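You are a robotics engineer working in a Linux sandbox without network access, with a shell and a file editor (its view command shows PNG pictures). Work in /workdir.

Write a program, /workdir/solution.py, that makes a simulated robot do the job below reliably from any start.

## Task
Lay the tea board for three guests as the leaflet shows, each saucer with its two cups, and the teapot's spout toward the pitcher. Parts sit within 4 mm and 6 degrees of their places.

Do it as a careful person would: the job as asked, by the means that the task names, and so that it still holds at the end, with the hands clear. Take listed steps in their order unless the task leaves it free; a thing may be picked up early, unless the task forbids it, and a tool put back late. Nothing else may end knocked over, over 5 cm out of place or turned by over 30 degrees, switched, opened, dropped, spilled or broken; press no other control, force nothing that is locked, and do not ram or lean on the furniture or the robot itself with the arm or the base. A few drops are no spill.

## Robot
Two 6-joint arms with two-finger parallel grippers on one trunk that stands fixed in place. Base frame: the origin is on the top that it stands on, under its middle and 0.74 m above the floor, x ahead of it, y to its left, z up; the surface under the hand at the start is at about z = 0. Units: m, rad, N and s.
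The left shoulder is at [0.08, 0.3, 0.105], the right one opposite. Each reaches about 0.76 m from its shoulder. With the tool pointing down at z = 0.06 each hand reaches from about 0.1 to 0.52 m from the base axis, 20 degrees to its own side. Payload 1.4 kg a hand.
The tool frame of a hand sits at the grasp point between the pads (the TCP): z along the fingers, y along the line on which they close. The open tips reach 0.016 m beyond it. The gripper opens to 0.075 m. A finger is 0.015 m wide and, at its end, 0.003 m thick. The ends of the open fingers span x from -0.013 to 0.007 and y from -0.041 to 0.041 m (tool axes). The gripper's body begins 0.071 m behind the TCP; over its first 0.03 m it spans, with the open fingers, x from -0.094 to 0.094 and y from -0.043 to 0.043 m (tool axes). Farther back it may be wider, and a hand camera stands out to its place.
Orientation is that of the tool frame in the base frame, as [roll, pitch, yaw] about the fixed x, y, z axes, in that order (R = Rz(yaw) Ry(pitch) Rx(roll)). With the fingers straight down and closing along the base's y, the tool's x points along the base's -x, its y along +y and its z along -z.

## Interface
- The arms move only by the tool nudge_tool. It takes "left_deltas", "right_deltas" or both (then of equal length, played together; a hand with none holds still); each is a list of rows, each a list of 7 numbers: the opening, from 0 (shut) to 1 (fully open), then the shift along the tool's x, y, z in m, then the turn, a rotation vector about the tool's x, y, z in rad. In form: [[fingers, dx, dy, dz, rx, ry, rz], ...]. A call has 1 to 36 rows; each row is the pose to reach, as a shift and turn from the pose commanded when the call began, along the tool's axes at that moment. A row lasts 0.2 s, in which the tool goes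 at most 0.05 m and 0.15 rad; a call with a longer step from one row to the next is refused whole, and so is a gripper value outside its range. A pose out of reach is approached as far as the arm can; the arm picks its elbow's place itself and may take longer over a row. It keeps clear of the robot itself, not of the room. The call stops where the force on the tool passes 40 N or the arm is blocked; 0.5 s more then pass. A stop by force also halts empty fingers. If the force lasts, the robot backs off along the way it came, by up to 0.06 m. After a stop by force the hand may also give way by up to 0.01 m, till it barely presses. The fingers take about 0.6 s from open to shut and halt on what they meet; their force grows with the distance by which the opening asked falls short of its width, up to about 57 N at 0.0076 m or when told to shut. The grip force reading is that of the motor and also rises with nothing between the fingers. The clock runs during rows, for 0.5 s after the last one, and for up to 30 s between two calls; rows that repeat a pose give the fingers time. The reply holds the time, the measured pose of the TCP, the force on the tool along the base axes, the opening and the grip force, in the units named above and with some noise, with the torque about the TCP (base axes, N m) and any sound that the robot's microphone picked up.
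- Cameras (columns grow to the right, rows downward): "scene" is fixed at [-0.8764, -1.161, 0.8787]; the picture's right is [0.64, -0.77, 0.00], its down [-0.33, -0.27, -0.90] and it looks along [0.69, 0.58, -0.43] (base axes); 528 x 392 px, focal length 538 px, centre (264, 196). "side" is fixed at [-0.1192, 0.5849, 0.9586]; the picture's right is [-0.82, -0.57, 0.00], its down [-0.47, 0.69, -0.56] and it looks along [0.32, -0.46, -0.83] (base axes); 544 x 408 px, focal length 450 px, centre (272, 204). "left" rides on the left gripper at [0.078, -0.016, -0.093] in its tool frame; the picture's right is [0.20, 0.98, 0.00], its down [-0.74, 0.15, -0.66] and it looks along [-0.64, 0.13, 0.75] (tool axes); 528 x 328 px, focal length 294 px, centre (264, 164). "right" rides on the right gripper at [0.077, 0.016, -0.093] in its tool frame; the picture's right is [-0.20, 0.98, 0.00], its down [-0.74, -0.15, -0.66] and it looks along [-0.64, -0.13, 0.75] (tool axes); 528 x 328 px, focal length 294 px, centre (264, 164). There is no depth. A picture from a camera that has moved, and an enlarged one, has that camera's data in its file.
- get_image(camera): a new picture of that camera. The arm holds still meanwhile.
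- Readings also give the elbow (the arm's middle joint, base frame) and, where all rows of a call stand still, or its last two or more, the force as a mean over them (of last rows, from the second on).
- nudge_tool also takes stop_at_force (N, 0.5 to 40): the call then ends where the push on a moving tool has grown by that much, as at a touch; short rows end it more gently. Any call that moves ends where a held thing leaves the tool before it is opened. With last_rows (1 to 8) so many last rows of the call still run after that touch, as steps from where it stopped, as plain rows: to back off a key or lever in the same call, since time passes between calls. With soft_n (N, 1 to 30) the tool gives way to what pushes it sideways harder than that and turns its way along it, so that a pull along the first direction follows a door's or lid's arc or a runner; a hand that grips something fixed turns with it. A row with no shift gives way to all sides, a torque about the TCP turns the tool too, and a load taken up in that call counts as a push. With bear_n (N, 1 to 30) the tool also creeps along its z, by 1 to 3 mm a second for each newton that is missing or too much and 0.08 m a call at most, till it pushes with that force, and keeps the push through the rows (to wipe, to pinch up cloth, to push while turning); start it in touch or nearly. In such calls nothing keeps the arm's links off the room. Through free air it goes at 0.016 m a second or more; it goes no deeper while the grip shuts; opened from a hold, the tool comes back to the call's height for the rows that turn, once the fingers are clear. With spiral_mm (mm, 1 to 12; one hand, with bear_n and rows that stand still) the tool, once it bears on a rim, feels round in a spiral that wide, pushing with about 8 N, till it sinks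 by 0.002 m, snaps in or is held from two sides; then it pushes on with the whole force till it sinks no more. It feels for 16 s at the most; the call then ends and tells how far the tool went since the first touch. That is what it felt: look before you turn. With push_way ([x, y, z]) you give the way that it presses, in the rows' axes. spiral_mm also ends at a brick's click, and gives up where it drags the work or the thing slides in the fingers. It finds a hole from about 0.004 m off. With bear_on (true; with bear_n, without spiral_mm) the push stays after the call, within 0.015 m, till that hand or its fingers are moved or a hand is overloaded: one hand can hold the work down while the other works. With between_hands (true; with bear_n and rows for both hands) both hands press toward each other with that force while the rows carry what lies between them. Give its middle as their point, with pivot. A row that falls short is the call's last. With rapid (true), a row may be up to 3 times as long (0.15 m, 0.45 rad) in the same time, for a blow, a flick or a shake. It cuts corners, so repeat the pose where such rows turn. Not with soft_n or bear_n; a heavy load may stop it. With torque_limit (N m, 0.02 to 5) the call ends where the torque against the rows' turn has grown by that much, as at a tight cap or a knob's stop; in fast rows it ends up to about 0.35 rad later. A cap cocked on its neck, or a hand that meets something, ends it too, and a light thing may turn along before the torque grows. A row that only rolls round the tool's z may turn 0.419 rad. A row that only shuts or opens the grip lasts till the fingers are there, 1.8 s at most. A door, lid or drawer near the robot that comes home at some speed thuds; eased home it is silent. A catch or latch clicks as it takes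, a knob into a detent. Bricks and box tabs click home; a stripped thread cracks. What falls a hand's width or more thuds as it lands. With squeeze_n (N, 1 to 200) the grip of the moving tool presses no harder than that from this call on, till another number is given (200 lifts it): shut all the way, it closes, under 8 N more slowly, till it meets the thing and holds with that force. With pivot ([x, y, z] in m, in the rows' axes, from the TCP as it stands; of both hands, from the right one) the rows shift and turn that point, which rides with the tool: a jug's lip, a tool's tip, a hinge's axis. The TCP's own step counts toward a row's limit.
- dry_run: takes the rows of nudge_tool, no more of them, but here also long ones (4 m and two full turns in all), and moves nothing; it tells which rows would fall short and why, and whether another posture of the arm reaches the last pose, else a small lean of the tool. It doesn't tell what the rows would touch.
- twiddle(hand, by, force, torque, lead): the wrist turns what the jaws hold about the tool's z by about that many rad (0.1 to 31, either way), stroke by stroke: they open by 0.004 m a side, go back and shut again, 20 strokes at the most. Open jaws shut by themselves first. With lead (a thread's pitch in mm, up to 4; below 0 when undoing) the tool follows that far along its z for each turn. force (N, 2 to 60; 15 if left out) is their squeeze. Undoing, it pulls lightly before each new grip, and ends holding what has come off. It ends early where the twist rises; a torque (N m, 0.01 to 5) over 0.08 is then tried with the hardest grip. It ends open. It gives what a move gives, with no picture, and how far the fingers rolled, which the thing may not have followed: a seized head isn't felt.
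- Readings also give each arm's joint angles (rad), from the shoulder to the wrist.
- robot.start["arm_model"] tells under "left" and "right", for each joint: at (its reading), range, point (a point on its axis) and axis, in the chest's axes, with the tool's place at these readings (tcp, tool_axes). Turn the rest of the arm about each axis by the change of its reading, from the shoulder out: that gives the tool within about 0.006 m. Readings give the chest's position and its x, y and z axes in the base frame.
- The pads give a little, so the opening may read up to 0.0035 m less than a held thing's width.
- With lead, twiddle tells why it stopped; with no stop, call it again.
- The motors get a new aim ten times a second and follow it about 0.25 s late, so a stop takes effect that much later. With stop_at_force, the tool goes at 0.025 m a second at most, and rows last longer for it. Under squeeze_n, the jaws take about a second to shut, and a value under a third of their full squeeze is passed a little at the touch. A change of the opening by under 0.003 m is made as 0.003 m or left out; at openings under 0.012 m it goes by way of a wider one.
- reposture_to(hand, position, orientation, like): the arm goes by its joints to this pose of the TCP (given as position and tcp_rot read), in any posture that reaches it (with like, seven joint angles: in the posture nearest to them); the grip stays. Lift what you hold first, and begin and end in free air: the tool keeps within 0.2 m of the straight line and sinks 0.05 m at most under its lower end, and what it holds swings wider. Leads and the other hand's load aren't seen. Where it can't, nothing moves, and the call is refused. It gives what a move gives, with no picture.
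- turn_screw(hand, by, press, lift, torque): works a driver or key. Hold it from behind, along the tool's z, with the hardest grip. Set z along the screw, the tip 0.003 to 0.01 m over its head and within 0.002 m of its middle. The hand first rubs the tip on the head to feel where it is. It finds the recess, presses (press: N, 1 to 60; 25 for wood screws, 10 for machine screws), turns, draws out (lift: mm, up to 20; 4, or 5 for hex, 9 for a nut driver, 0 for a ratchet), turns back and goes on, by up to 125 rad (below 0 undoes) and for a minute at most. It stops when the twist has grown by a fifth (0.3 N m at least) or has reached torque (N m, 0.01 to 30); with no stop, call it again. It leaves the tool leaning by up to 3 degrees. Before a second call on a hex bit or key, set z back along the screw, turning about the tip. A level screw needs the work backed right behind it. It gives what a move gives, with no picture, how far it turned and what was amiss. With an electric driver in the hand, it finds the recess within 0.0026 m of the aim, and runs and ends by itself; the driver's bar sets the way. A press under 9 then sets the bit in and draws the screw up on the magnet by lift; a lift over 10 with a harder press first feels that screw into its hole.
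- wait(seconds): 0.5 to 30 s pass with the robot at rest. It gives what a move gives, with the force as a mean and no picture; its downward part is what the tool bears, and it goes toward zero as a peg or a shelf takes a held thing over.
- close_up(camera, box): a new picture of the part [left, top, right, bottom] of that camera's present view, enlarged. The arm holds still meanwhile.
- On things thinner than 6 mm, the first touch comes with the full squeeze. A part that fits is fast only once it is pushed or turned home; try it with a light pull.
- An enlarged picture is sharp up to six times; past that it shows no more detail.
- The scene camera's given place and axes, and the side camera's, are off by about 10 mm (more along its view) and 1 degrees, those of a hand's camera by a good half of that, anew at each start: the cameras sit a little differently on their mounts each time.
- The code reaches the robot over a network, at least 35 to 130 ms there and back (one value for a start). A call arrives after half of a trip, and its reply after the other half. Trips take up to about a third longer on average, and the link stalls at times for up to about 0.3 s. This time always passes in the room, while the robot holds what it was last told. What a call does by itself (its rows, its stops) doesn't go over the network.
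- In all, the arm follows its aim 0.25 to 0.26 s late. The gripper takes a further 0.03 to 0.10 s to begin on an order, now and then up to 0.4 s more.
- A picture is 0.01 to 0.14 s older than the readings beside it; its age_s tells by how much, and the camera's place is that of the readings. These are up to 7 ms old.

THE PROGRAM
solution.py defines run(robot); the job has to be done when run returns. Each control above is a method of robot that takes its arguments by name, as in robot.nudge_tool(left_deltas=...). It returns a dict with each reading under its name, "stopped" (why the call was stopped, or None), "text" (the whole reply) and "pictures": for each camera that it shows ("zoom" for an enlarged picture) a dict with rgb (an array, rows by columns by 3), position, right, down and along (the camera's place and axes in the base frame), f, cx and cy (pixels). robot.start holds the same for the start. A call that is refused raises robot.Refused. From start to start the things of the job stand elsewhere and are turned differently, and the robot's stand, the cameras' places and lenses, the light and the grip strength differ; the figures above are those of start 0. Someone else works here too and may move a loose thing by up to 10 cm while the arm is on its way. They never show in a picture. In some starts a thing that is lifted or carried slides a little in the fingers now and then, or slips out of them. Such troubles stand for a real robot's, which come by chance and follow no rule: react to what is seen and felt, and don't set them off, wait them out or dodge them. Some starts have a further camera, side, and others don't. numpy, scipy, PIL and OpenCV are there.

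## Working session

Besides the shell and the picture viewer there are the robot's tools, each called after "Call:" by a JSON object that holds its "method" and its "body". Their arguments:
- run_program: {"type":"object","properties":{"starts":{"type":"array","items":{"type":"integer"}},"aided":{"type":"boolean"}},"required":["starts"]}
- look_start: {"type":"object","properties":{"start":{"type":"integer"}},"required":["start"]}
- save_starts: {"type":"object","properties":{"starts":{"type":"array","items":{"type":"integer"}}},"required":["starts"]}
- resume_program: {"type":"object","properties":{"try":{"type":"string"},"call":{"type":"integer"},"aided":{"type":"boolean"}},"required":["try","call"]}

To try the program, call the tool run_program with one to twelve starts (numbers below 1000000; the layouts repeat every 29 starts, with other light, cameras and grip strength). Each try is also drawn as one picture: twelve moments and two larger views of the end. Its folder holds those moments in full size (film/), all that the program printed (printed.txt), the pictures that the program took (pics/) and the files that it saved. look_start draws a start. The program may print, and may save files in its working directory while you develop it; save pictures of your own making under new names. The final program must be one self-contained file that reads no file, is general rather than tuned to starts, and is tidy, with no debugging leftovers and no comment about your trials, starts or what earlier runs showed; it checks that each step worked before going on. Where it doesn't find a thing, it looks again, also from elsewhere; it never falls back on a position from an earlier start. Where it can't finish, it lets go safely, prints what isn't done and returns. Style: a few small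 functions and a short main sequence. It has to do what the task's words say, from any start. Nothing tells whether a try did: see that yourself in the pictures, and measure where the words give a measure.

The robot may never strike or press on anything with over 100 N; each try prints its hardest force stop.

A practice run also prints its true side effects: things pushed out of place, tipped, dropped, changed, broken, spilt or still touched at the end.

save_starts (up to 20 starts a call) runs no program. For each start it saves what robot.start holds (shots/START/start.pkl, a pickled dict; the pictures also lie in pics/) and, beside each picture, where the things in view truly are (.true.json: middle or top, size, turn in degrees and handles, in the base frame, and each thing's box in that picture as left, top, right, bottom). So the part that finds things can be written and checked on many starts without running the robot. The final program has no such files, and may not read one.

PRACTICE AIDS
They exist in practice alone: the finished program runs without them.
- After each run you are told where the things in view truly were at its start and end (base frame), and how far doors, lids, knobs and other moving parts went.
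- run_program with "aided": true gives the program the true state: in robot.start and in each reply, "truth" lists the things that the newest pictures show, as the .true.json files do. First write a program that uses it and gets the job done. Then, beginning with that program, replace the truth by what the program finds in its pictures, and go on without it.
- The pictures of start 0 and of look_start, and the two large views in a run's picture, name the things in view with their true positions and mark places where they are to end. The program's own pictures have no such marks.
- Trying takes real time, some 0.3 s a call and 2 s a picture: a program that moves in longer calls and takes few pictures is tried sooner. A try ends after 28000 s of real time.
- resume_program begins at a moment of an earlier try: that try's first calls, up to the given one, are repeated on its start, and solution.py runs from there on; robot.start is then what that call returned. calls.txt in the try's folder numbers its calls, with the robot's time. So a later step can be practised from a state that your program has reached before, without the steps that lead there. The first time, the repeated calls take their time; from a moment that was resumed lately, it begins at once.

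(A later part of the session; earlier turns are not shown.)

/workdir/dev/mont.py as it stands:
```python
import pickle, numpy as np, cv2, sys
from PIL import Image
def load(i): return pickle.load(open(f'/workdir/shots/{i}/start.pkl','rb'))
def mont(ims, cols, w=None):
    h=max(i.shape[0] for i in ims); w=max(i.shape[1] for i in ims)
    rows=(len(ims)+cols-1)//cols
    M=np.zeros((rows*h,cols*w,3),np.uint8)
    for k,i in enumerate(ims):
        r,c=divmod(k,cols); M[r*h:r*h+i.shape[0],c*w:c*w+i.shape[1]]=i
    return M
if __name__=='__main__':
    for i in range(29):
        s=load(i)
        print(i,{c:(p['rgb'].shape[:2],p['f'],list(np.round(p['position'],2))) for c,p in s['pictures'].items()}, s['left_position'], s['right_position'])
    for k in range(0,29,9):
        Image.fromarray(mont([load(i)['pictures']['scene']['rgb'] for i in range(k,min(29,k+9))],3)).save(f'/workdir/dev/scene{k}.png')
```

View /workdir/dev/scene0.png

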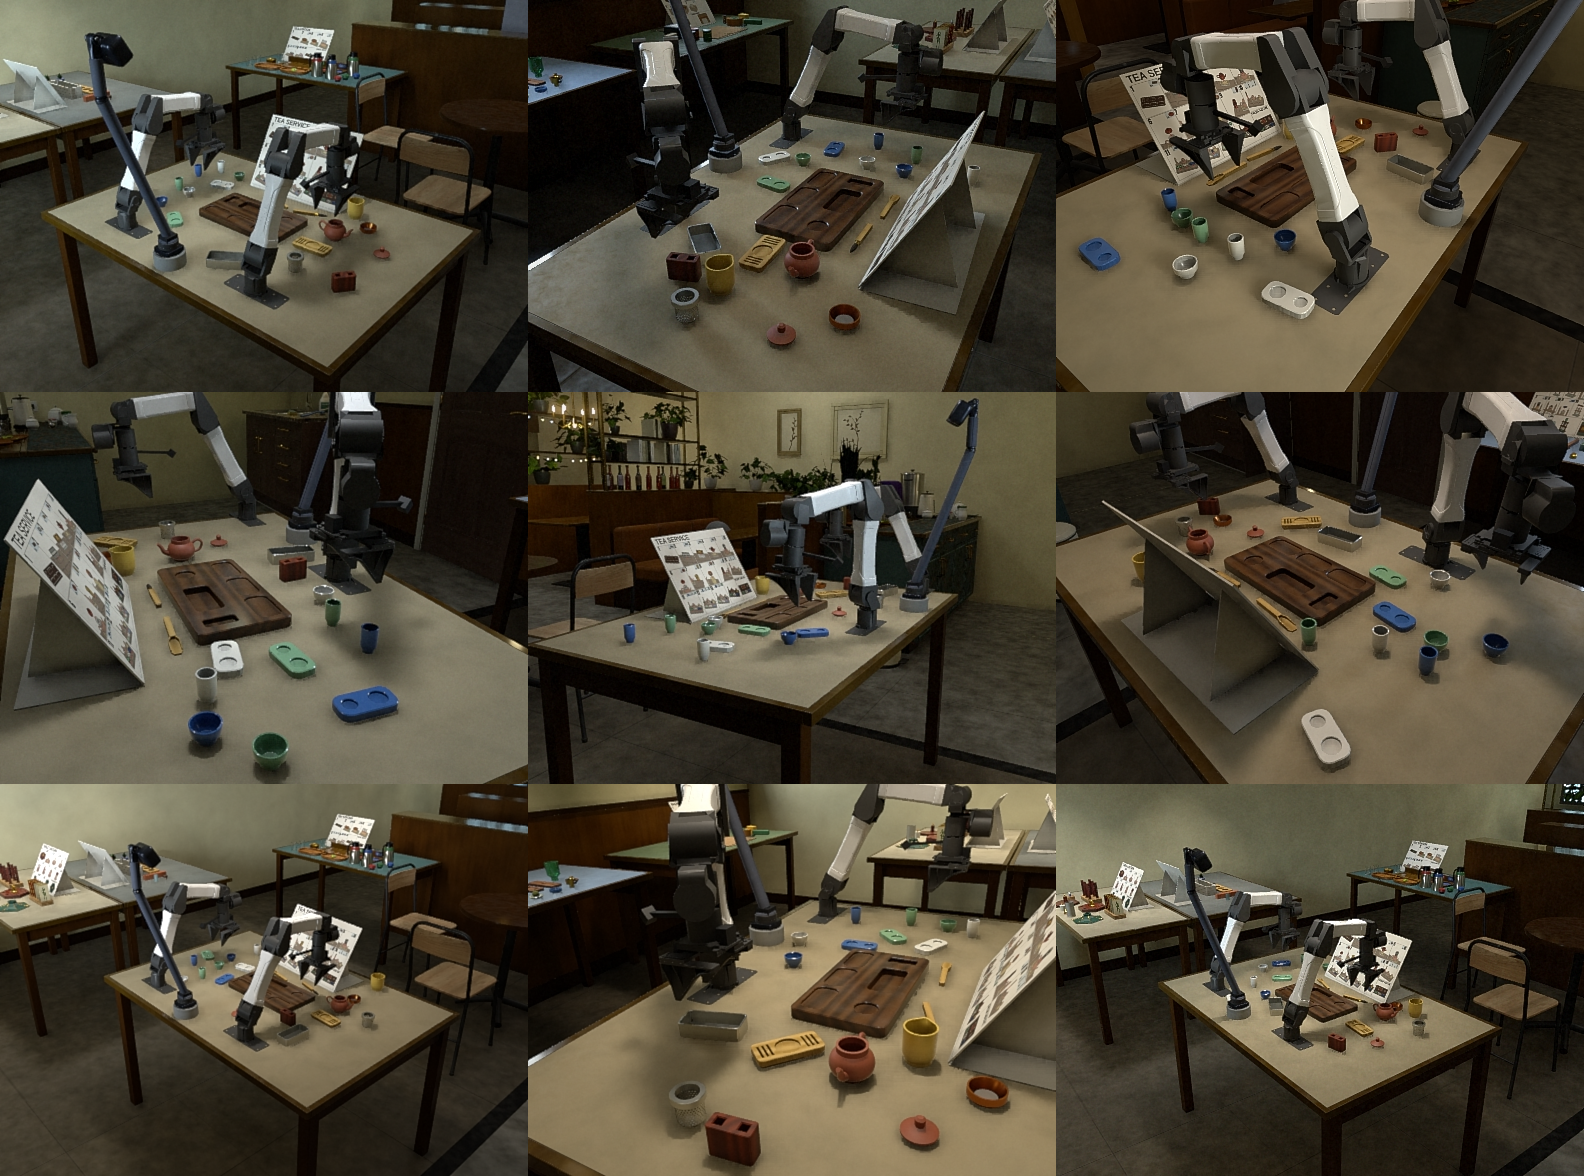

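```bash
cd /workdir; cat > dev/tab.py <<'E'
import json,glob,collections
import numpy as np
T=collections.defaultdict(dict)
for i in range(29):
    for f in glob.glob(f'shots/{i}/pics/*.true.json'):
        d=json.load(open(f))
        ks=set(d.keys())-{'time_s','things'}
        if ks: print(ks)
        for t in d['things']:
            T[t['name']][i]=t
for n,v in T.items():
    C=np.array([t['centre'] for t in v.values()])
    print(n,len(v),set(tuple(t['size']) for t in v.values()),'x',C[:,0].min(),C[:,0].max(),'y',C[:,1].min(),C[:,1].max(),'z',set(C[:,2].tolist()), set(t['tilt'] for t in v.values()), set(k for t in v.values() for k in t)-{'name','centre','size','yaw','tilt','foot_top_z','box'})
    print('   yaw',[int(t['yaw']) for t in v.values()])
import matplotlib
E
python3 dev/tab.py; pip list 2>/dev/null
```

```text
drip pan 29 {(0.124, 0.058, 0.03)} x 0.009 0.424 y -0.523 0.144 z {0.015} {0} set()
   yaw [-58, 138, -8, -9, -101, -80, 178, -165, -119, 54, 98, 68, -88, -134, -108, -114, 106, -157, -146, -98, 148, 170, 142, 12, 83, -57, -92, 61, -173]
bamboo grate 29 {(0.124, 0.058, 0.018)} x 0.0 0.531 y -0.561 0.145 z {0.009} {0} set()
   yaw [-87, -86, -94, 136, 52, -39, -93, 50, -95, -100, -125, 91, 70, -75, -13, 168, -16, -86, 18, -89, -96, 115, 41, -81, -90, -86, -100, -80, 71]
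clay teapot 29 {(0.137, 0.075, 0.061)} x 0.168 0.584 y -0.724 0.184 z {0.031} {0} set()
   yaw [-87, -83, -82, 5, -86, -96, -81, -87, -82, -87, -80, -75, -84, -88, -116, -94, -143, -100, -83, 92, -85, -79, -101, -83, 165, -80, -94, -83, -30]
teapot infuser 29 {(0.052, 0.052, 0.048)} x 0.086 0.669 y -0.703 0.039 z {0.024} {0} set()
   yaw [-46, -152, -128, -72, -11, 75, -176, 30, -38, 105, -20, -72, 38, 74, -103, 172, 44, -1, -97, 111, -138, 179, -73, -124, -5, -171, -69, -16, -56]
clay lid 29 {(0.052, 0.052, 0.032)} x 0.145 0.59 y -0.784 0.211 z {0.016} {0} set()
   yaw [39, -24, -66, -76, 142, 154, 101, 107, -175, -151, 151, -79, -54, 165, -88, 34, -4, 171, 88, 158, 173, 142, -132, -20, -37, 89, -20, 141, -7]
sharing pitcher 29 {(0.057, 0.057, 0.066)} x 0.341 0.746 y -0.594 0.072 z {0.033} {0} set()
   yaw [41, -101, -79, 165, 166, -20, 48, -90, -176, -90, 1, 104, -3, -95, -51, -97, 175, -135, 100, -148, -56, 147, -97, -90, -92, 148, -138, -178, -117]
copper strainer 29 {(0.058, 0.058, 0.019)} x 0.321 0.695 y -0.672 -0.051 z {0.01} {0} set()
   yaw [-78, -58, -142, -67, -13, 55, 134, 163, 77, 131, -28, -23, 113, -31, -154, -105, -43, 114, -123, 133, 50, 87, 4, 171, 112, -65, 39, 0, 19]
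tool block 29 {(0.03, 0.066, 0.05)} x 0.068 0.566 y -0.745 0.258 z {0.025} {0} set()
   yaw [-129, 107, -41, 92, -84, -136, 1, -83, -168, -123, 136, -128, 108, 148, 92, -2, 103, 43, -129, 3, 75, 60, -119, 3, -73, 136, -45, 88, 113]
bamboo scoop 29 {(0.022, 0.012, 0.138)} x 0.464 0.562 y -0.19 0.421 z {0.006} {90} set()
   yaw [-14, 4, -2, -5, -4, -4, -12, 6, -18, 3, -2, 15, -6, 23, 6, -16, 6, 14, -4, -12, -8, 5, 5, -9, 0, 17, 8, 4, -6]
pot brush 29 {(0.012, 0.012, 0.13)} x 0.48 0.568 y -0.344 0.223 z {0.006} {90} set()
   yaw [-160, -178, 170, 180, -175, -177, 166, -159, -164, -165, -165, -180, -177, -169, -177, 177, -160, 166, 176, 176, -169, 175, 176, -179, -167, 165, -162, 179, 176]
green oblong saucer 29 {(0.098, 0.05, 0.015)} x 0.084 0.596 y -0.047 0.678 z {0.008} {0} set()
   yaw [-120, -10, 112, 95, -176, -95, 69, -46, 148, 92, 72, -147, 14, 89, -41, -179, -25, 24, -81, 166, 74, -103, -143, 72, -160, 17, -37, 98, -98]
green tasting cup 29 {(0.047, 0.045, 0.03)} x 0.173 0.641 y -0.007 0.792 z {0.015} {0} set()
   yaw [112, 102, -27, -3, -169, 83, -108, 164, -22, 19, 6, -83, -119, -146, 111, 81, 171, -64, 164, -156, -135, -164, 13, 101, -86, 138, 74, 174, 78]
green aroma cup 29 {(0.032, 0.03, 0.05)} x 0.042 0.633 y -0.084 0.763 z {0.025} {0} set()
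   yaw [-120, -70, 38, -98, -60, 98, 101, 29, 89, 176, -7, 117, 85, 127, 141, -96, -75, -107, 80, 84, -53, 159, -118, 94, 109, -44, 37, -83, 99]
white oblong saucer 29 {(0.098, 0.05, 0.015)} x 0.046 0.653 y -0.026 0.715 z {0.008} {0} set()
   yaw [106, 60, 7, 77, -165, 71, -79, -114, -112, 172, -101, -55, 162, -78, -35, 52, -170, -89, -129, -152, 21, 82, -40, -87, 84, 172, 113, -85, -12]
white tasting cup 29 {(0.047, 0.045, 0.03)} x 0.06 0.647 y 0.007 0.59 z {0.015} {0} set()
   yaw [76, 27, 143, 90, -95, -131, 58, -67, 36, -108, 165, 159, -173, -99, -95, 156, 153, -93, 28, -154, -69, -74, 69, 20, 79, 127, 77, 39, 123]
white aroma cup 29 {(0.032, 0.03, 0.05)} x 0.203 0.674 y 0.031 0.799 z {0.025} {0} set()
   yaw [13, -50, -84, -106, 44, -178, -116, -87, -48, -127, -172, 11, -154, 47, -115, 22, 5, -145, 179, 29, 73, 59, -18, -164, 170, 132, 49, -58, 175]Traceback (most recent call last):
  File "/workdir/dev/tab.py", line 15, in <module>
    import matplotlib
ModuleNotFoundError: No module named 'matplotlib'
```

Call:
{"method": "look_start", "body": {"start": 4}}

```text
time: 0.0
left_position: [0.1588, 0.5397, 0.1332]
left_tcp_rot: [3.133, -0.003, -3.137]
left_ft_force: [0.5, 1.6, 0.1]
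left_torque: [0.02, 0.02, -0.02]
left_finger_gap: 0.0751
left_gripper_force: 0.0
left_joint angles: [-1.03, 0.021, 0.0, 1.772, 1.342, 1.58, -1.025]
left_elbow: [0.0731, 0.3219, 0.3688]
right_position: [0.3992, -0.2974, 0.1309]
right_tcp_rot: [3.136, 0.007, 3.138]
right_ft_force: [-0.2, -0.3, 0.3]
right_torque: [-0.01, 0.0, 0.0]
right_finger_gap: 0.0751
right_gripper_force: 0.1
right_joint angles: [0.003, 0.433, 0.0, 1.271, 1.431, 1.566, 0.007]
right_elbow: [0.191, -0.299, 0.3449]
chest position: [0.0001, 0.0002, 0.105]
chest axes: [[1.0, 0.0, 0.0], [0.0, 1.0, 0.0], [0.0, 0.0, 1.0]]
pictures: runs/003_start4/pics/000_scene.png, runs/003_start4/pics/000_right.png, runs/003_start4/pics/000_left.png, runs/003_start4/pics/000_side.png
```

```bash
cd /workdir; cat > solution.py <<'E'
import numpy as np, pickle
from scipy.spatial.transform import Rotation as Rot
from PIL import Image

def pose(r,h):
    return np.array(r[h+'_position']), Rot.from_euler('xyz', r[h+'_tcp_rot']).as_matrix()
def down(yaw=0.,pitch=0.):
    return Rot.from_euler('z',yaw).as_matrix()@Rot.from_euler('y',-pitch).as_matrix()@np.diag([-1.,1,-1])
def rows(p0,R0,p1,R1,g=1):
    d=R0.T@(p1-p0); w=Rot.from_matrix(R0.T@R1).as_rotvec()
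    n=int(max(np.linalg.norm(d)/0.04,np.linalg.norm(w)/0.12))+1
    return [[g,*(d*k/n),*(w*k/n)] for k in range(1,n+1)]
def run(robot):
    r=robot.start
    print([m for m in dir(robot) if not m.startswith('_')])
    p,R=pose(r,'right')
    def go(p1,R1):
        nonlocal p,R
        rr=rows(p,R,np.array(p1),R1)
        d=robot.dry_run(right_deltas=rr); print('DRY',{k:v for k,v in d.items() if k!='pictures'})
        r=robot.nudge_tool(right_deltas=rr+[rr[-1]]*2)
        print(r['text']); print(list(r['pictures']), list(r))
        p,R=np.array(p1),R1
        return r
    go([0.35,-0.3,0.25],down())
    go([0.40,-0.02,0.22],down(0.1,0.5))
    r=robot.get_image(camera='right'); print(r['text'])
    for bx in ([0,0,264,164],[264,0,528,164],[0,164,264,328],[264,164,528,328],[132,60,396,224]):
        r=robot.close_up(camera='right',box=bx)
        z=r['pictures']['zoom']; print(r['text'],{k:(v if k!='rgb' else v.shape) for k,v in z.items()})
    go([0.36,-0.02,0.25],down(0.1,-0.5))
    r=robot.get_image(camera='right')
    r=robot.close_up(camera='right',box=[132,60,396,224])
E
```

```text
(no output)
```

Call:
{"method": "run_program", "body": {"starts": [0], "aided": true}}

```text
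start 0: the program ran to its end; ended at 5 s after 14 calls; force stops 0; side effects: none; picture: runs/004_start0/film.png
truly, at the start (base frame, m): drip pan middle [0.109, -0.139, 0.015], turned -58.0 degrees; bamboo grate middle [0.347, -0.286, 0.009], turned -87.0 degrees; clay teapot middle [0.453, -0.303, 0.031], turned -87.0 degrees; teapot infuser middle [0.221, -0.316, 0.024], turned -46.0 degrees; clay lid middle [0.455, -0.476, 0.016], turned 39.0 degrees; sharing pitcher middle [0.631, -0.267, 0.033], turned 41.0 degrees; copper strainer middle [0.569, -0.358, 0.01], turned -78.0 degrees; tool block middle [0.226, -0.484, 0.025], turned -129.0 degrees; bamboo scoop middle [0.541, 0.027, 0.006], turned -14.0 degrees; pot brush middle [0.541, -0.134, 0.006], turned -160.0 degrees; green oblong saucer middle [0.193, 0.207, 0.008], turned -120.0 degrees; green tasting cup middle [0.611, 0.285, 0.015], turned 112.0 degrees; green aroma cup middle [0.387, 0.404, 0.025], turned -120.0 degrees; white oblong saucer middle [0.518, 0.293, 0.008], turned 106.0 degrees; white tasting cup middle [0.369, 0.326, 0.015], turned 76.0 degrees; white aroma cup middle [0.624, 0.404, 0.025], turned 13.0 degrees
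truly, at the end (base frame, m): drip pan middle [0.109, -0.139, 0.015], turned -58.0 degrees; bamboo grate middle [0.347, -0.286, 0.009], turned -87.0 degrees; clay teapot middle [0.453, -0.303, 0.031], turned -87.0 degrees; teapot infuser middle [0.221, -0.316, 0.024], turned -46.0 degrees; clay lid middle [0.455, -0.476, 0.016], turned 39.0 degrees; sharing pitcher middle [0.631, -0.267, 0.033], turned 41.0 degrees; copper strainer middle [0.569, -0.358, 0.01], turned -78.0 degrees; tool block middle [0.226, -0.484, 0.025], turned -129.0 degrees; bamboo scoop middle [0.541, 0.027, 0.006], turned -14.0 degrees; pot brush middle [0.541, -0.134, 0.006], turned -160.0 degrees; green oblong saucer middle [0.193, 0.207, 0.008], turned -120.0 degrees; green tasting cup middle [0.611, 0.285, 0.015], turned 112.0 degrees; green aroma cup middle [0.387, 0.404, 0.025], turned -120.0 degrees; white oblong saucer middle [0.518, 0.293, 0.008], turned 106.0 degrees; white tasting cup middle [0.369, 0.326, 0.015], turned 76.0 degrees; white aroma cup middle [0.624, 0.404, 0.025], turned 13.0 degrees
 [0.022, 0.012, 0.138], 'yaw': -14.0, 'tilt': 90, 'foot_top_z': [0.0, 0.012]}, {'name': 'pot brush', 'centre': [0.541, -0.134, 0.006], 'size': [0.012, 0.012, 0.13], 'yaw': -160.0, 'tilt': 90, 'foot_top_z': [0.0, 0.012]}, {'name': 'green oblong saucer', 'centre': [0.193, 0.207, 0.008], 'size': [0.098, 0.05, 0.015], 'yaw': -120.0, 'tilt': 0, 'foot_top_z': [0.0, 0.015]}, {'name': 'green tasting cup', 'centre': [0.611, 0.285, 0.015], 'size': [0.047, 0.045, 0.03], 'yaw': 112.0, 'tilt': 0, 'foot_top_z': [0.0, 0.03]}, {'name': 'green aroma cup', 'centre': [0.387, 0.404, 0.025], 'size': [0.032, 0.03, 0.05], 'yaw': -120.0, 'tilt': 0, 'foot_top_z': [0.0, 0.05]}, {'name': 'white oblong saucer', 'centre':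 [0.518, 0.293, 0.008], 'size': [0.098, 0.05, 0.015], 'yaw': 106.0, 'tilt': 0, 'foot_top_z': [0.0, 0.015]}, {'name': 'white tasting cup', 'centre': [0.369, 0.326, 0.015], 'size': [0.047, 0.045, 0.03], 'yaw': 76.0, 'tilt': 0, 'foot_top_z': [0.0, 0.03]}, {'name': 'white aroma cup', 'centre': [0.624, 0.404, 0.025], 'size': [0.032, 0.03, 0.05], 'yaw': 13.0, 'tilt': 0, 'foot_top_z': [0.0, 0.05]}]}
time: 5.2
left_position: [0.3986, 0.297, 0.1327]
left_tcp_rot: [-3.135, 0.004, -3.138]
left_ft_force: [-0.6, -0.3, 0.0]
left_torque: [0.02, 0.0, 0.02]
left_finger_gap: 0.0751
left_gripper_force: 0.0
left_joint angles: [0.005, 0.435, 0.0, 1.262, 1.442, 1.564, 0.007]
left_elbow: [0.191, 0.2991, 0.345]
right_position: [0.4248, -0.0184, 0.138]
right_tcp_rot: [-3.14, 0.242, -3.042]
right_ft_force: [3.0, 3.0, 2.9]
right_torque: [-0.08, -0.01, -0.03]
right_finger_gap: 0.0751
right_gripper_force: 0.1
right_joint angles: [0.654, 0.843, 0.0, 0.555, 1.538, 1.7, 0.541]
right_elbow: [0.2319, -0.1682, 0.2811]
right hand out of reach, approached as far as the arm can: row 3 (row 3: joint 4 at its end (1 is at the shoulder); short by 0.004 m and 0.07 rad)
right joints allow a turn about the tool's z of: [1.396, 0.0]
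chest position: [-0.0, -0.0001, 0.1052]
chest axes: [[1.0, 0.0, 0.0], [0.0, 1.0, 0.0], [0.0, 0.0, 1.0]]
[] ['stopped', 'text', 'time', 'left_position', 'left_tcp_rot', 'left_ft_force', 'left_torque', 'left_finger_gap', 'left_gripper_force', 'left_joint angles', 'left_elbow', 'right_position', 'right_tcp_rot', 'right_ft_force', 'right_torque', 'right_finger_gap', 'right_gripper_force', 'right_joint angles', 'right_elbow', 'right hand out of reach, approached as far as the arm can', "right joints allow a turn about the tool's z of", 'chest position', 'chest axes', 'truth', 'pictures']
```

```bash
cd /workdir; ls -R runs/004_start0; cut -c1-600 runs/004_start0/printed.txt | head -120; cat runs/004_start0/calls.txt | cut -c1-200
```

```text
runs/004_start0:
calls.txt
film
film.png
pics
printed.txt
solution.py

runs/004_start0/film:
00_0s.png
01_0s.png
02_0s.png
03_5s.png
04_5s.png
05_5s.png
06_5s.png
07_5s.png
08_5s.png
09_5s.png
10_5s.png
11_5s.png

runs/004_start0/pics:
000_left.json
000_left.png
000_right.json
000_right.png
000_scene.json
000_scene.png
000_side.json
000_side.png
005_right.json
005_right.png
006_zoom.json
006_zoom.png
007_zoom.json
007_zoom.png
008_zoom.json
008_zoom.png
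009_zoom.json
009_zoom.png
010_zoom.json
010_zoom.png
014_right.json
014_right.png
015_zoom.json
015_zoom.png
['Refused', 'start']
DRY {'stopped': None, 'text': 'right hand would fall short: row 2, 3, 4 (row 2: joint 4 at its end (1 is at the shoulder); short by 0.033 m and 0.0 rad; no clear posture reaches the last pose from here; it does with the tool turned by [0.367, -0.367, 0.0] rad about the base axes)', 'right hand would fall short': 'row 2, 3, 4 (row 2: joint 4 at its end (1 is at the shoulder); short by 0.033 m and 0.0 rad; no clear posture reaches the last pose from here; it does with the tool turned by [0.367, -0.367, 0.0] rad about the base axes)', 'truth': [{'name': 'drip pan', 'centre': [0.109, -0.139, 0.015
time: 1.0
left_position: [0.3986, 0.2969, 0.1327]
left_tcp_rot: [-3.135, 0.004, -3.138]
left_ft_force: [0.1, 0.3, 0.9]
left_torque: [0.01, -0.04, -0.01]
left_finger_gap: 0.0751
left_gripper_force: 0.0
left_joint angles: [0.005, 0.435, 0.0, 1.262, 1.442, 1.564, 0.007]
left_elbow: [0.191, 0.2991, 0.345]
right_position: [0.386, -0.2987, 0.158]
right_tcp_rot: [3.138, -0.002, 3.134]
right_ft_force: [0.0, -1.1, -1.4]
right_torque: [-0.02, -0.03, -0.04]
right_finger_gap: 0.0751
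right_gripper_force: 0.1
right_joint angles: [0.0, 0.401, 0.0, 1.21, 1.532, 1.567, 0.007]
right_elbow: [0.183, -0.3, 0.3479]
right hand out of reach, approached as far as the arm can: row 2 (row 2: joint 4 at its end (1 is at the shoulder); short by 0.033 m and 0.0 rad)
right joints allow a turn about the tool's z of: [2.094, -2.094]
chest position: [-0.0, -0.0001, 0.1052]
chest axes: [[1.0, 0.0, 0.0], [0.0, 1.0, 0.0], [0.0, 0.0, 1.0]]
[] ['stopped', 'text', 'time', 'left_position', 'left_tcp_rot', 'left_ft_force', 'left_torque', 'left_finger_gap', 'left_gripper_force', 'left_joint angles', 'left_elbow', 'right_position', 'right_tcp_rot', 'right_ft_force', 'right_torque', 'right_finger_gap', 'right_gripper_force', 'right_joint angles', 'right_elbow', 'right hand out of reach, approached as far as the arm can', "right joints allow a turn about the tool's z of", 'chest position', 'chest axes', 'truth', 'pictures']
DRY {'stopped': None, 'text': 'every row is in reach', 'every row is in reach': '', 'truth': [{'name': 'drip pan', 'centre': [0.109, -0.139, 0.015], 'size': [0.124, 0.058, 0.03], 'yaw': -58.0, 'tilt': 0, 'foot_top_z': [0.0, 0.03]}, {'name': 'bamboo grate', 'centre': [0.347, -0.286, 0.009], 'size': [0.124, 0.058, 0.018], 'yaw': -87.0, 'tilt': 0, 'foot_top_z': [0.0, 0.018]}, {'name': 'clay teapot', 'centre': [0.453, -0.303, 0.031], 'size': [0.137, 0.075, 0.061], 'yaw': -87.0, 'tilt': 0, 'foot_top_z': [0.0, 0.061]}, {'name': 'teapot infuser', 'centre': [0.221, -0.316, 0.024], 'size': [0.052, 0.05
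time: 3.6
left_position: [0.3986, 0.297, 0.1327]
left_tcp_rot: [-3.135, 0.004, -3.138]
left_ft_force: [-1.1, 0.0, 0.1]
left_mean force: [0.24, 0.15, -0.12]
left_torque: [0.0, 0.02, 0.0]
left_finger_gap: 0.0751
left_gripper_force: 0.0
left_joint angles: [0.005, 0.435, 0.0, 1.262, 1.442, 1.564, 0.007]
left_elbow: [0.191, 0.2991, 0.345]
right_position: [0.4341, -0.018, 0.129]
right_tcp_rot: [3.136, 0.499, -3.044]
right_ft_force: [-2.1, -2.7, -1.5]
right_mean force: [-3.2, -2.63, -1.61]
right_torque: [-0.01, 0.04, 0.02]
right_finger_gap: 0.0751
right_gripper_force: 0.1
right_joint angles: [0.693, 0.527, 0.0, 1.164, 1.025, 1.838, 0.536]
right_elbow: [0.1769, -0.202, 0.3331]
right joints allow a turn about the tool's z of: [1.396, -2.618]
chest position: [-0.0, -0.0001, 0.1052]
chest axes: [[1.0, 0.0, 0.0], [0.0, 1.0, 0.0], [0.0, 0.0, 1.0]]
[] ['stopped', 'text', 'time', 'left_position', 'left_tcp_rot', 'left_ft_force', 'left_mean force', 'left_torque', 'left_finger_gap', 'left_gripper_force', 'left_joint angles', 'left_elbow', 'right_position', 'right_tcp_rot', 'right_ft_force', 'right_mean force', 'right_torque', 'right_finger_gap', 'right_gripper_force', 'right_joint angles', 'right_elbow', "right joints allow a turn about the tool's z of", 'chest position', 'chest axes', 'truth', 'pictures']
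taken
2.00 times; it has an f, cx and cy of its own {'position': array([ 0.3205, -0.0132,  0.1739]), 'right': array([0.077 , 0.992 , 0.1003]), 'down': array([ 0.349 , -0.1211,  0.9293]), 'along': array([ 0.934 , -0.0366, -0.3556]), 'f': 589.0, 'cx': 528.0, 'cy': 328.0, 'age_s': 0.029, 'rgb': (328, 528, 3)}
2.00 times; it has an f, cx and cy of its own {'position': array([ 0.3205, -0.0132,  0.1739]), 'right': array([0.077 , 0.992 , 0.1003]), 'down': array([ 0.349 , -0.1211,  0.9293]), 'along': array([ 0.934 , -0.0366, -0.3556]), 'f': 589.0, 'cx': 0.0, 'cy': 328.0, 'age_s': 0.032, 'rgb': (328, 528, 3)}
2.00 times; it has an f, cx and cy of its own {'position': array([ 0.3205, -0.0132,  0.1739]), 'right': array([0.077 , 0.992 , 0.1003]), 'down': array([ 0.349 , -0.1211,  0.9293]), 'along': array([ 0.934 , -0.0366, -0.3556]), 'f': 589.0, 'cx': 528.0, 'cy': 0.0, 'age_s': 0.026, 'rgb': (328, 528, 3)}
2.00 times; it has an f, cx and cy of its own {'position': array([ 0.3205, -0.0132,  0.1739]), 'right': array([0.077 , 0.992 , 0.1003]), 'down': array([ 0.349 , -0.1211,  0.9293]), 'along': array([ 0.934 , -0.0366, -0.3556]), 'f': 589.0, 'cx': 0.0, 'cy': 0.0, 'age_s': 0.053, 'rgb': (328, 528, 3)}
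2.00 times; it has an f, cx and cy of its own {'position': array([ 0.3206, -0.0132,  0.1739]), 'right': array([0.077 , 0.992 , 0.1003]), 'down': array([ 0.349 , -0.1211,  0.9293]), 'along': array([ 0.934 , -0.0366, -0.3556]), 'f': 589.0, 'cx': 264.0, 'cy': 208.0, 'age_s': 0.046, 'rgb': (328, 528, 3)}
DRY {'stopped': None, 'text': 'right hand would fall short: row 3, 4, 5, 6, 7, 8, 9 (row 3: joint 4 at its end (1 is at the shoulder); short by 0.003 m and 0.07 rad; no clear posture reaches the last pose from here)', 'right hand would fall short': 'row 3, 4, 5, 6, 7, 8, 9 (row 3: joint 4 at its end (1 is at the shoulder); short by 0.003 m and 0.07 rad; no clear posture reaches the last pose from here)', 'truth': [{'name': 'drip pan', 'centre': [0.109, -0.139, 0.015], 'size': [0.124, 0.058, 0.03], 'yaw': -58.0, 'tilt': 0, 'foot_top_z': [0.0, 0.03]}, {'name': 'bamboo grate', 'centre': [0.347, -
time: 5.2
left_position: [0.3986, 0.297, 0.1327]
left_tcp_rot: [-3.135, 0.004, -3.138]
left_ft_force: [-0.6, -0.3, 0.0]
left_torque: [0.02, 0.0, 0.02]
left_finger_gap: 0.0751
left_gripper_force: 0.0
left_joint angles: [0.005, 0.435, 0.0, 1.262, 1.442, 1.564, 0.007]
left_elbow: [0.191, 0.2991, 0.345]
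right_position: [0.4248, -0.0184, 0.138]
right_tcp_rot: [-3.14, 0.242, -3.042]
right_ft_force: [3.0, 3.0, 2.9]
right_torque: [-0.08, -0.01, -0.03]
right_finger_gap: 0.0751
right_gripper_force: 0.1
right_joint angles: [0.654, 0.843, 0.0, 0.555, 1.538, 1.7, 0.541]
right_elbow: [0.2319, -0.1682, 0.2811]
right hand out of reach, approached as far as the arm can: row 3 (row 3: joint 4 at its end (1 is at the shoulder); short by 0.004 m and 0.07 rad)
right joints allow a turn about the tool's z of: [1.396, 0.0]
chest position: [-0.0, -0.0001, 0.1052]
chest axes: [[1.0, 0.0, 0.0], [0.0, 1.0, 0.0], [0.0, 0.0, 1.0]]
[] ['stopped', 'text', 'time', 'left_position', 'left_tcp_rot', 'left_ft_force', 'left_torque', 'left_finger_gap', 'left_gripper_force', 'left_joint angles', 'left_elbow', 'right_position', 'right_tcp_rot', 'right_ft_force', 'right_torque', 'right_finger_gap', 'right_gripper_force', 'right_joint angles', 'right_elbow', 'right hand out of reach, approached as far as the arm can', "right joints allow a turn about the tool's z of", 'chest position', 'chest axes', 'truth', 'pictures']
1 0.1 s dry_run
2 1.0 s nudge_tool
3 1.1 s dry_run
4 3.6 s nudge_tool
5 3.7 s get_image
6 3.7 s close_up
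7 3.8 s close_up
8 3.9 s close_up
9 3.9 s close_up
10 4.0 s close_up
11 4.0 s dry_run
12 5.2 s nudge_tool
13 5.3 s get_image
14 5.3 s close_up
```

```bash
cd /workdir; python3 -c "
import sys; sys.path.insert(0,'dev')
from mont import *
L=lambda n: np.array(Image.open('runs/004_start0/pics/'+n+'.png').convert('RGB'))
Image.fromarray(mont([L(n) for n in ['006_zoom','007_zoom','008_zoom','009_zoom','005_right','014_right']],2)).save('dev/a.png')
"
```

```text
(no output)
```

View /workdir/dev/a.png

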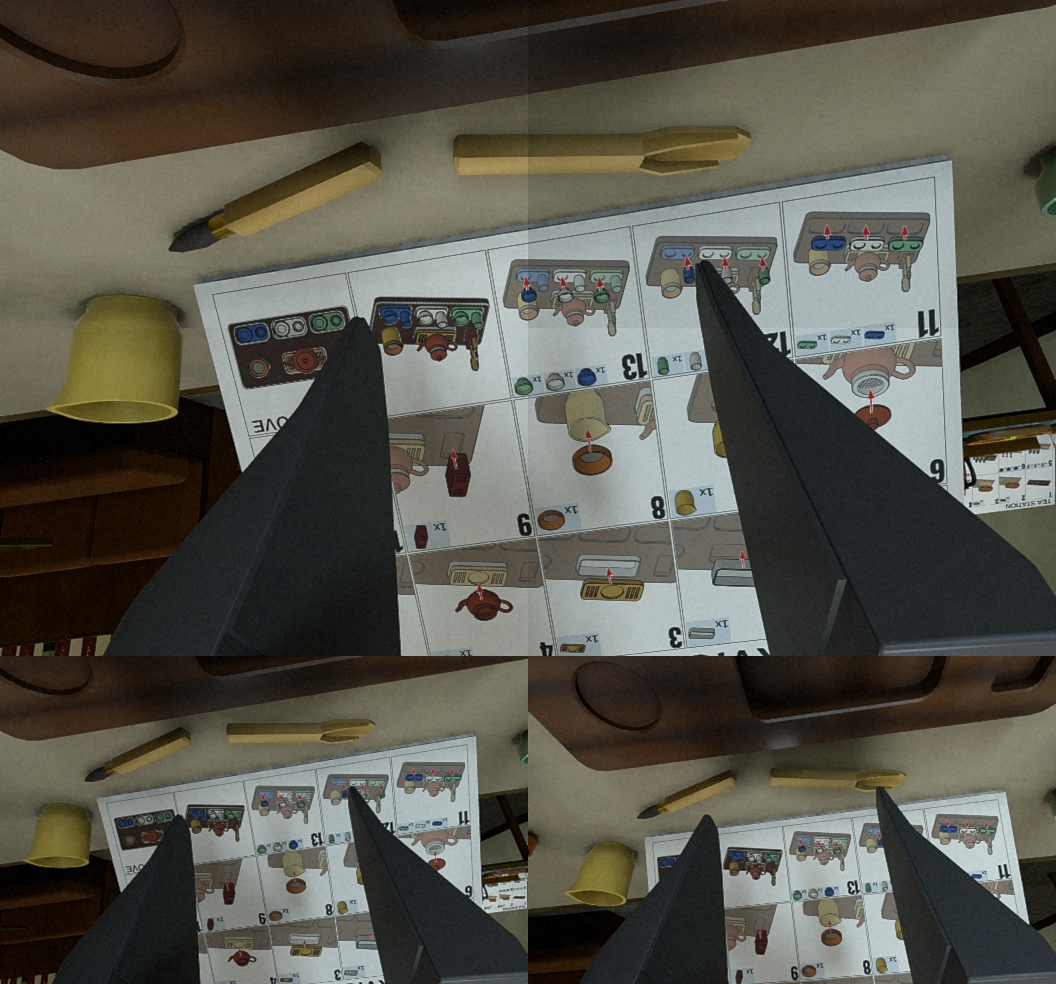

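```bash
cd /workdir; cat > dev/kin.py <<'E'
import numpy as np
from scipy.spatial.transform import Rotation as Rot
def rot(v): return Rot.from_rotvec(v).as_matrix()
def down(yaw=0.,pitch=0.,roll=0.):
    return rot([0,0,yaw])@rot([0,-pitch,0])@rot([roll,0,0])@np.diag([-1.,1,-1])
class Kin:
    def __init__(s,start,h):
        m=start['arm_model'][h]; k=[0,1,3,4,5,6]
        s.at=np.array(m['at'])[k]; s.lim=np.array(m['range'])[k]
        c=np.array(start['chest position'])
        s.pt=np.array(m['point'])[k]+c; s.ax=np.array(m['axis'])[k]; s.ax/=np.linalg.norm(s.ax,axis=1)[:,None]
        s.tcp=np.array(m['tcp'])+c; s.R=Rot.from_matrix(np.array(m['tool_axes']).T).as_matrix()
    def fk(s,q):
        R=np.eye(3);t=np.zeros(3);P=[];A=[]
        for i in range(6):
            P.append(R@s.pt[i]+t);A.append(R@s.ax[i])
            Ri=rot(s.ax[i]*(q[i]-s.at[i])); t=t+R@(s.pt[i]-Ri@s.pt[i]); R=R@Ri
        p=R@s.tcp+t; P=np.array(P);A=np.array(A)
        return p,R@s.R,np.vstack([np.cross(A,p-P).T,A.T]),P
    def ik(s,p,R,q=None):
        q=s.at.copy() if q is None else np.array(q)
        for it in range(60):
            p0,R0,J,_=s.fk(q); e=np.r_[p-p0,Rot.from_matrix(R@R0.T).as_rotvec()]
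            if np.abs(e).max()<1e-5: break
            dq=np.linalg.solve(J.T@J+1e-5*np.eye(6),J.T@e); q=q+dq/max(1,np.abs(dq).max()/0.4)
        return q,(np.minimum(q-s.lim[:,0],s.lim[:,1]-q).min() if np.abs(e).max()<1e-3 else -9)
if __name__=='__main__':
    import pickle
    s=pickle.load(open('/workdir/shots/0/start.pkl','rb'))
    K=Kin(s,'right')
    print(K.fk([0.693, 0.527,  1.164, 1.025, 1.838, 0.536])[0], K.fk([0.654, 0.843, 0.555, 1.538, 1.7, 0.541])[0])
    p,R,J,P=K.fk(np.array([0,0,np.pi/2,0,np.pi/2,0])); print(p,R.round(3),P.round(4))
    for pitch in (0,0.1,0.2,0.35,0.5,0.8):
        print('pitch',pitch)
        for r in np.arange(0.1,0.75,0.05):
            zs=[z for z in np.arange(0,0.45,0.01) if K.ik(np.array([0.06+r,-0.3,z]),down(0,pitch))[1]>0.01]
            print('  r %.2f'%r, (min(zs).round(2),max(zs).round(2)) if zs else None,end=';')
        print()
E
python3 dev/kin.py | sed 's/np.float64//g'
```

```text
[ 0.43427462 -0.01822554  0.1290309 ] [ 0.42495875 -0.0190329   0.13756028]
[ 0.56537964 -0.30008924  0.38522228] [[-0.  0.  1.]
 [ 0.  1. -0.]
 [-1.  0. -0.]] [[ 0.06   -0.3001  0.0643]
 [ 0.08   -0.3001  0.1052]
 [ 0.08   -0.3     0.3693]
 [ 0.325  -0.3001  0.4293]
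 [ 0.399  -0.3001  0.4687]
 [ 0.4343 -0.3001  0.4292]]
pitch 0
  r 0.10 ((0.0), (0.14));  r 0.15 ((0.0), (0.16));  r 0.20 ((0.0), (0.17));  r 0.25 ((0.0), (0.17));  r 0.30 ((0.0), (0.16));  r 0.35 ((0.0), (0.14));  r 0.40 ((0.0), (0.11));  r 0.45 ((0.0), (0.04));  r 0.50 None;  r 0.55 None;  r 0.60 None;  r 0.65 None;  r 0.70 None;
pitch 0.1
  r 0.10 ((0.0), (0.15));  r 0.15 ((0.0), (0.18));  r 0.20 ((0.0), (0.19));  r 0.25 ((0.0), (0.19));  r 0.30 ((0.0), (0.19));  r 0.35 ((0.0), (0.17));  r 0.40 ((0.0), (0.14));  r 0.45 ((0.0), (0.09));  r 0.50 None;  r 0.55 None;  r 0.60 None;  r 0.65 None;  r 0.70 None;
pitch 0.2
  r 0.10 ((0.0), (0.17));  r 0.15 ((0.0), (0.19));  r 0.20 ((0.0), (0.21));  r 0.25 ((0.0), (0.22));  r 0.30 ((0.0), (0.21));  r 0.35 ((0.0), (0.2));  r 0.40 ((0.0), (0.18));  r 0.45 ((0.0), (0.13));  r 0.50 ((0.0), (0.06));  r 0.55 None;  r 0.60 None;  r 0.65 None;  r 0.70 None;
pitch 0.35
  r 0.10 ((0.0), (0.19));  r 0.15 ((0.0), (0.22));  r 0.20 ((0.0), (0.24));  r 0.25 ((0.0), (0.25));  r 0.30 ((0.0), (0.25));  r 0.35 ((0.0), (0.24));  r 0.40 ((0.0), (0.22));  r 0.45 ((0.0), (0.19));  r 0.50 ((0.0), (0.13));  r 0.55 ((0.0), (0.03));  r 0.60 None;  r 0.65 None;  r 0.70 None;
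pitch 0.5
  r 0.10 ((0.0), (0.21));  r 0.15 ((0.0), (0.25));  r 0.20 ((0.0), (0.28));  r 0.25 ((0.0), (0.29));  r 0.30 ((0.0), (0.29));  r 0.35 ((0.0), (0.29));  r 0.40 ((0.0), (0.27));  r 0.45 ((0.0), (0.24));  r 0.50 ((0.0), (0.19));  r 0.55 ((0.0), (0.12));  r 0.60 None;  r 0.65 None;  r 0.70 None;
pitch 0.8
  r 0.10 ((0.07), (0.29));  r 0.15 ((0.0), (0.33));  r 0.20 ((0.0), (0.36));  r 0.25 ((0.0), (0.37));  r 0.30 ((0.0), (0.38));  r 0.35 ((0.0), (0.37));  r 0.40 ((0.0), (0.36));  r 0.45 ((0.0), (0.33));  r 0.50 ((0.0), (0.29));  r 0.55 ((0.0), (0.24));  r 0.60 ((0.0), (0.18));  r 0.65 ((0.0), (0.07));  r 0.70 None;
```

```bash
cd /workdir; cat dev/kin.py | sed '/^if __name__/,$d' > dev/base.py; cat >> dev/base.py <<'E'
def pose(r,h):
    return np.array(r[h+'_position']), Rot.from_euler('xyz', r[h+'_tcp_rot']).as_matrix()
class Arm:
    def __init__(s,robot,h):
        s.robot=robot;s.h=h;s.K=Kin(robot.start,h);s.p,s.R=pose(robot.start,h);s.q=s.K.at.copy();s.g=1;s.r=robot.start
    def go(s,p,R,g=None,hold=2,**kw):
        if g is not None: s.g=g
        q1,m=s.K.ik(np.array(p),R,s.q)
        if m<0: print('IK margin',m,q1)
        n=1
        while True:
            Q=[s.K.fk(s.q+(q1-s.q)*k/n)[:2] for k in range(n+1)]
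            if all(np.linalg.norm(a[0]-b[0])<0.045 and Rot.from_matrix(a[1].T@b[1]).magnitude()<0.14 for a,b in zip(Q,Q[1:])): break
            n+=1
        rows=[[s.g,*(s.R.T@(a-s.p)),*Rot.from_matrix(s.R.T@b).as_rotvec()] for a,b in Q[1:]]
        s.r=s.robot.nudge_tool(**{s.h+'_deltas':rows+[rows[-1]]*hold},**kw)
        s.p,s.R=Q[-1];s.q=q1
        pm,Rm=pose(s.r,s.h)
        print(s.h,'t',s.r['time'],'err',((pm-s.p)*1000).round(1),np.degrees(Rot.from_matrix(Rm@s.R.T).as_rotvec()).round(2),s.r['stopped'])
        return s.r
def tool_for_cam(robot,h,cam_pos,R):
    c=np.array([0.078,-0.016 if h=='left' else 0.016,-0.093])
    return np.array(cam_pos)-R@c
E
cp dev/base.py solution.py; cat >> solution.py <<'E'
def run(robot):
    A=Arm(robot,'right')
    R=down(0.2,0.95); A.go(tool_for_cam(robot,'right',[0.28,-0.05,0.30],R),R)
    r=robot.get_image(camera='right')
    for j in range(2):
      for i in range(3):
        robot.close_up(camera='right',box=[110+i*105,0+j*75,110+i*105+120,75+j*75])
    R=down(0.2,0.35); A.go(tool_for_cam(robot,'right',[0.2,-0.05,0.30],R),R)
    r=robot.get_image(camera='right')
    for i in range(3):
        robot.close_up(camera='right',box=[i*176,0,176+i*176,110])
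E
```

```text
(no output)
```

Call:
{"method": "run_program", "body": {"starts": [0]}}

```text
start 0: the program ran to its end; ended at 5 s after 13 calls; force stops 0; side effects: none; picture: runs/005_start0/film.png
truly, at the start (base frame, m): drip pan middle [0.109, -0.139, 0.015], turned -58.0 degrees; bamboo grate middle [0.347, -0.286, 0.009], turned -87.0 degrees; clay teapot middle [0.453, -0.303, 0.031], turned -87.0 degrees; teapot infuser middle [0.221, -0.316, 0.024], turned -46.0 degrees; clay lid middle [0.455, -0.476, 0.016], turned 39.0 degrees; sharing pitcher middle [0.631, -0.267, 0.033], turned 41.0 degrees; copper strainer middle [0.569, -0.358, 0.01], turned -78.0 degrees; tool block middle [0.226, -0.484, 0.025], turned -129.0 degrees; bamboo scoop middle [0.541, 0.027, 0.006], turned -14.0 degrees; pot brush middle [0.541, -0.134, 0.006], turned -160.0 degrees; green oblong saucer middle [0.193, 0.207, 0.008], turned -120.0 degrees; green tasting cup middle [0.611, 0.285, 0.015], turned 112.0 degrees; green aroma cup middle [0.387, 0.404, 0.025], turned -120.0 degrees; white oblong saucer middle [0.518, 0.293, 0.008], turned 106.0 degrees; white tasting cup middle [0.369, 0.326, 0.015], turned 76.0 degrees; white aroma cup middle [0.624, 0.404, 0.025], turned 13.0 degrees
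truly, at the end (base frame, m): drip pan middle [0.109, -0.139, 0.015], turned -58.0 degrees; bamboo grate middle [0.347, -0.286, 0.009], turned -87.0 degrees; clay teapot middle [0.453, -0.303, 0.031], turned -87.0 degrees; teapot infuser middle [0.221, -0.316, 0.024], turned -46.0 degrees; clay lid middle [0.455, -0.476, 0.016], turned 39.0 degrees; sharing pitcher middle [0.631, -0.267, 0.033], turned 41.0 degrees; copper strainer middle [0.569, -0.358, 0.01], turned -78.0 degrees; tool block middle [0.226, -0.484, 0.025], turned -129.0 degrees; bamboo scoop middle [0.541, 0.027, 0.006], turned -14.0 degrees; pot brush middle [0.541, -0.134, 0.006], turned -160.0 degrees; green oblong saucer middle [0.193, 0.207, 0.008], turned -120.0 degrees; green tasting cup middle [0.611, 0.285, 0.015], turned 112.0 degrees; green aroma cup middle [0.387, 0.404, 0.025], turned -120.0 degrees; white oblong saucer middle [0.518, 0.293, 0.008], turned 106.0 degrees; white tasting cup middle [0.369, 0.326, 0.015], turned 76.0 degrees; white aroma cup middle [0.624, 0.404, 0.025], turned 13.0 degrees
right t 2.8 err [-1.5 -0.2 -3.4] [-0.14  0.61  0.53] None
IK margin -0.0290439093717878 [0.82953606 0.31657763 0.97312019 1.56493391 1.77404357 0.60006657]
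right t 4.8 err [ 6.6 -1.1  2.9] [ 0.42 -2.43  0.52] None
```

```bash
cd /workdir; ls runs/005_start0/pics | tr '\n' ' '; python3 -c "
import sys,glob; sys.path.insert(0,'dev')
from mont import *
L=lambda n: np.array(Image.open(n).convert('RGB'))[::-1,::-1]
z=sorted(glob.glob('runs/005_start0/pics/*zoom.png'))
Image.fromarray(mont([L(n) for n in z[:6][::-1]],3)).save('dev/a.png')
Image.fromarray(mont([L(n) for n in z[6:][::-1]+sorted(glob.glob('runs/005_start0/pics/*right.png'))[1:]],3)).save('dev/b.png')
"
```

```text
000_left.json 000_left.png 000_right.json 000_right.png 000_scene.json 000_scene.png 000_side.json 000_side.png 002_right.json 002_right.png 003_zoom.json 003_zoom.png 004_zoom.json 004_zoom.png 005_zoom.json 005_zoom.png 006_zoom.json 006_zoom.png 007_zoom.json 007_zoom.png 008_zoom.json 008_zoom.png 010_right.json 010_right.png 011_zoom.json 011_zoom.png 012_zoom.json 012_zoom.png 013_zoom.json 013_zoom.png 
```

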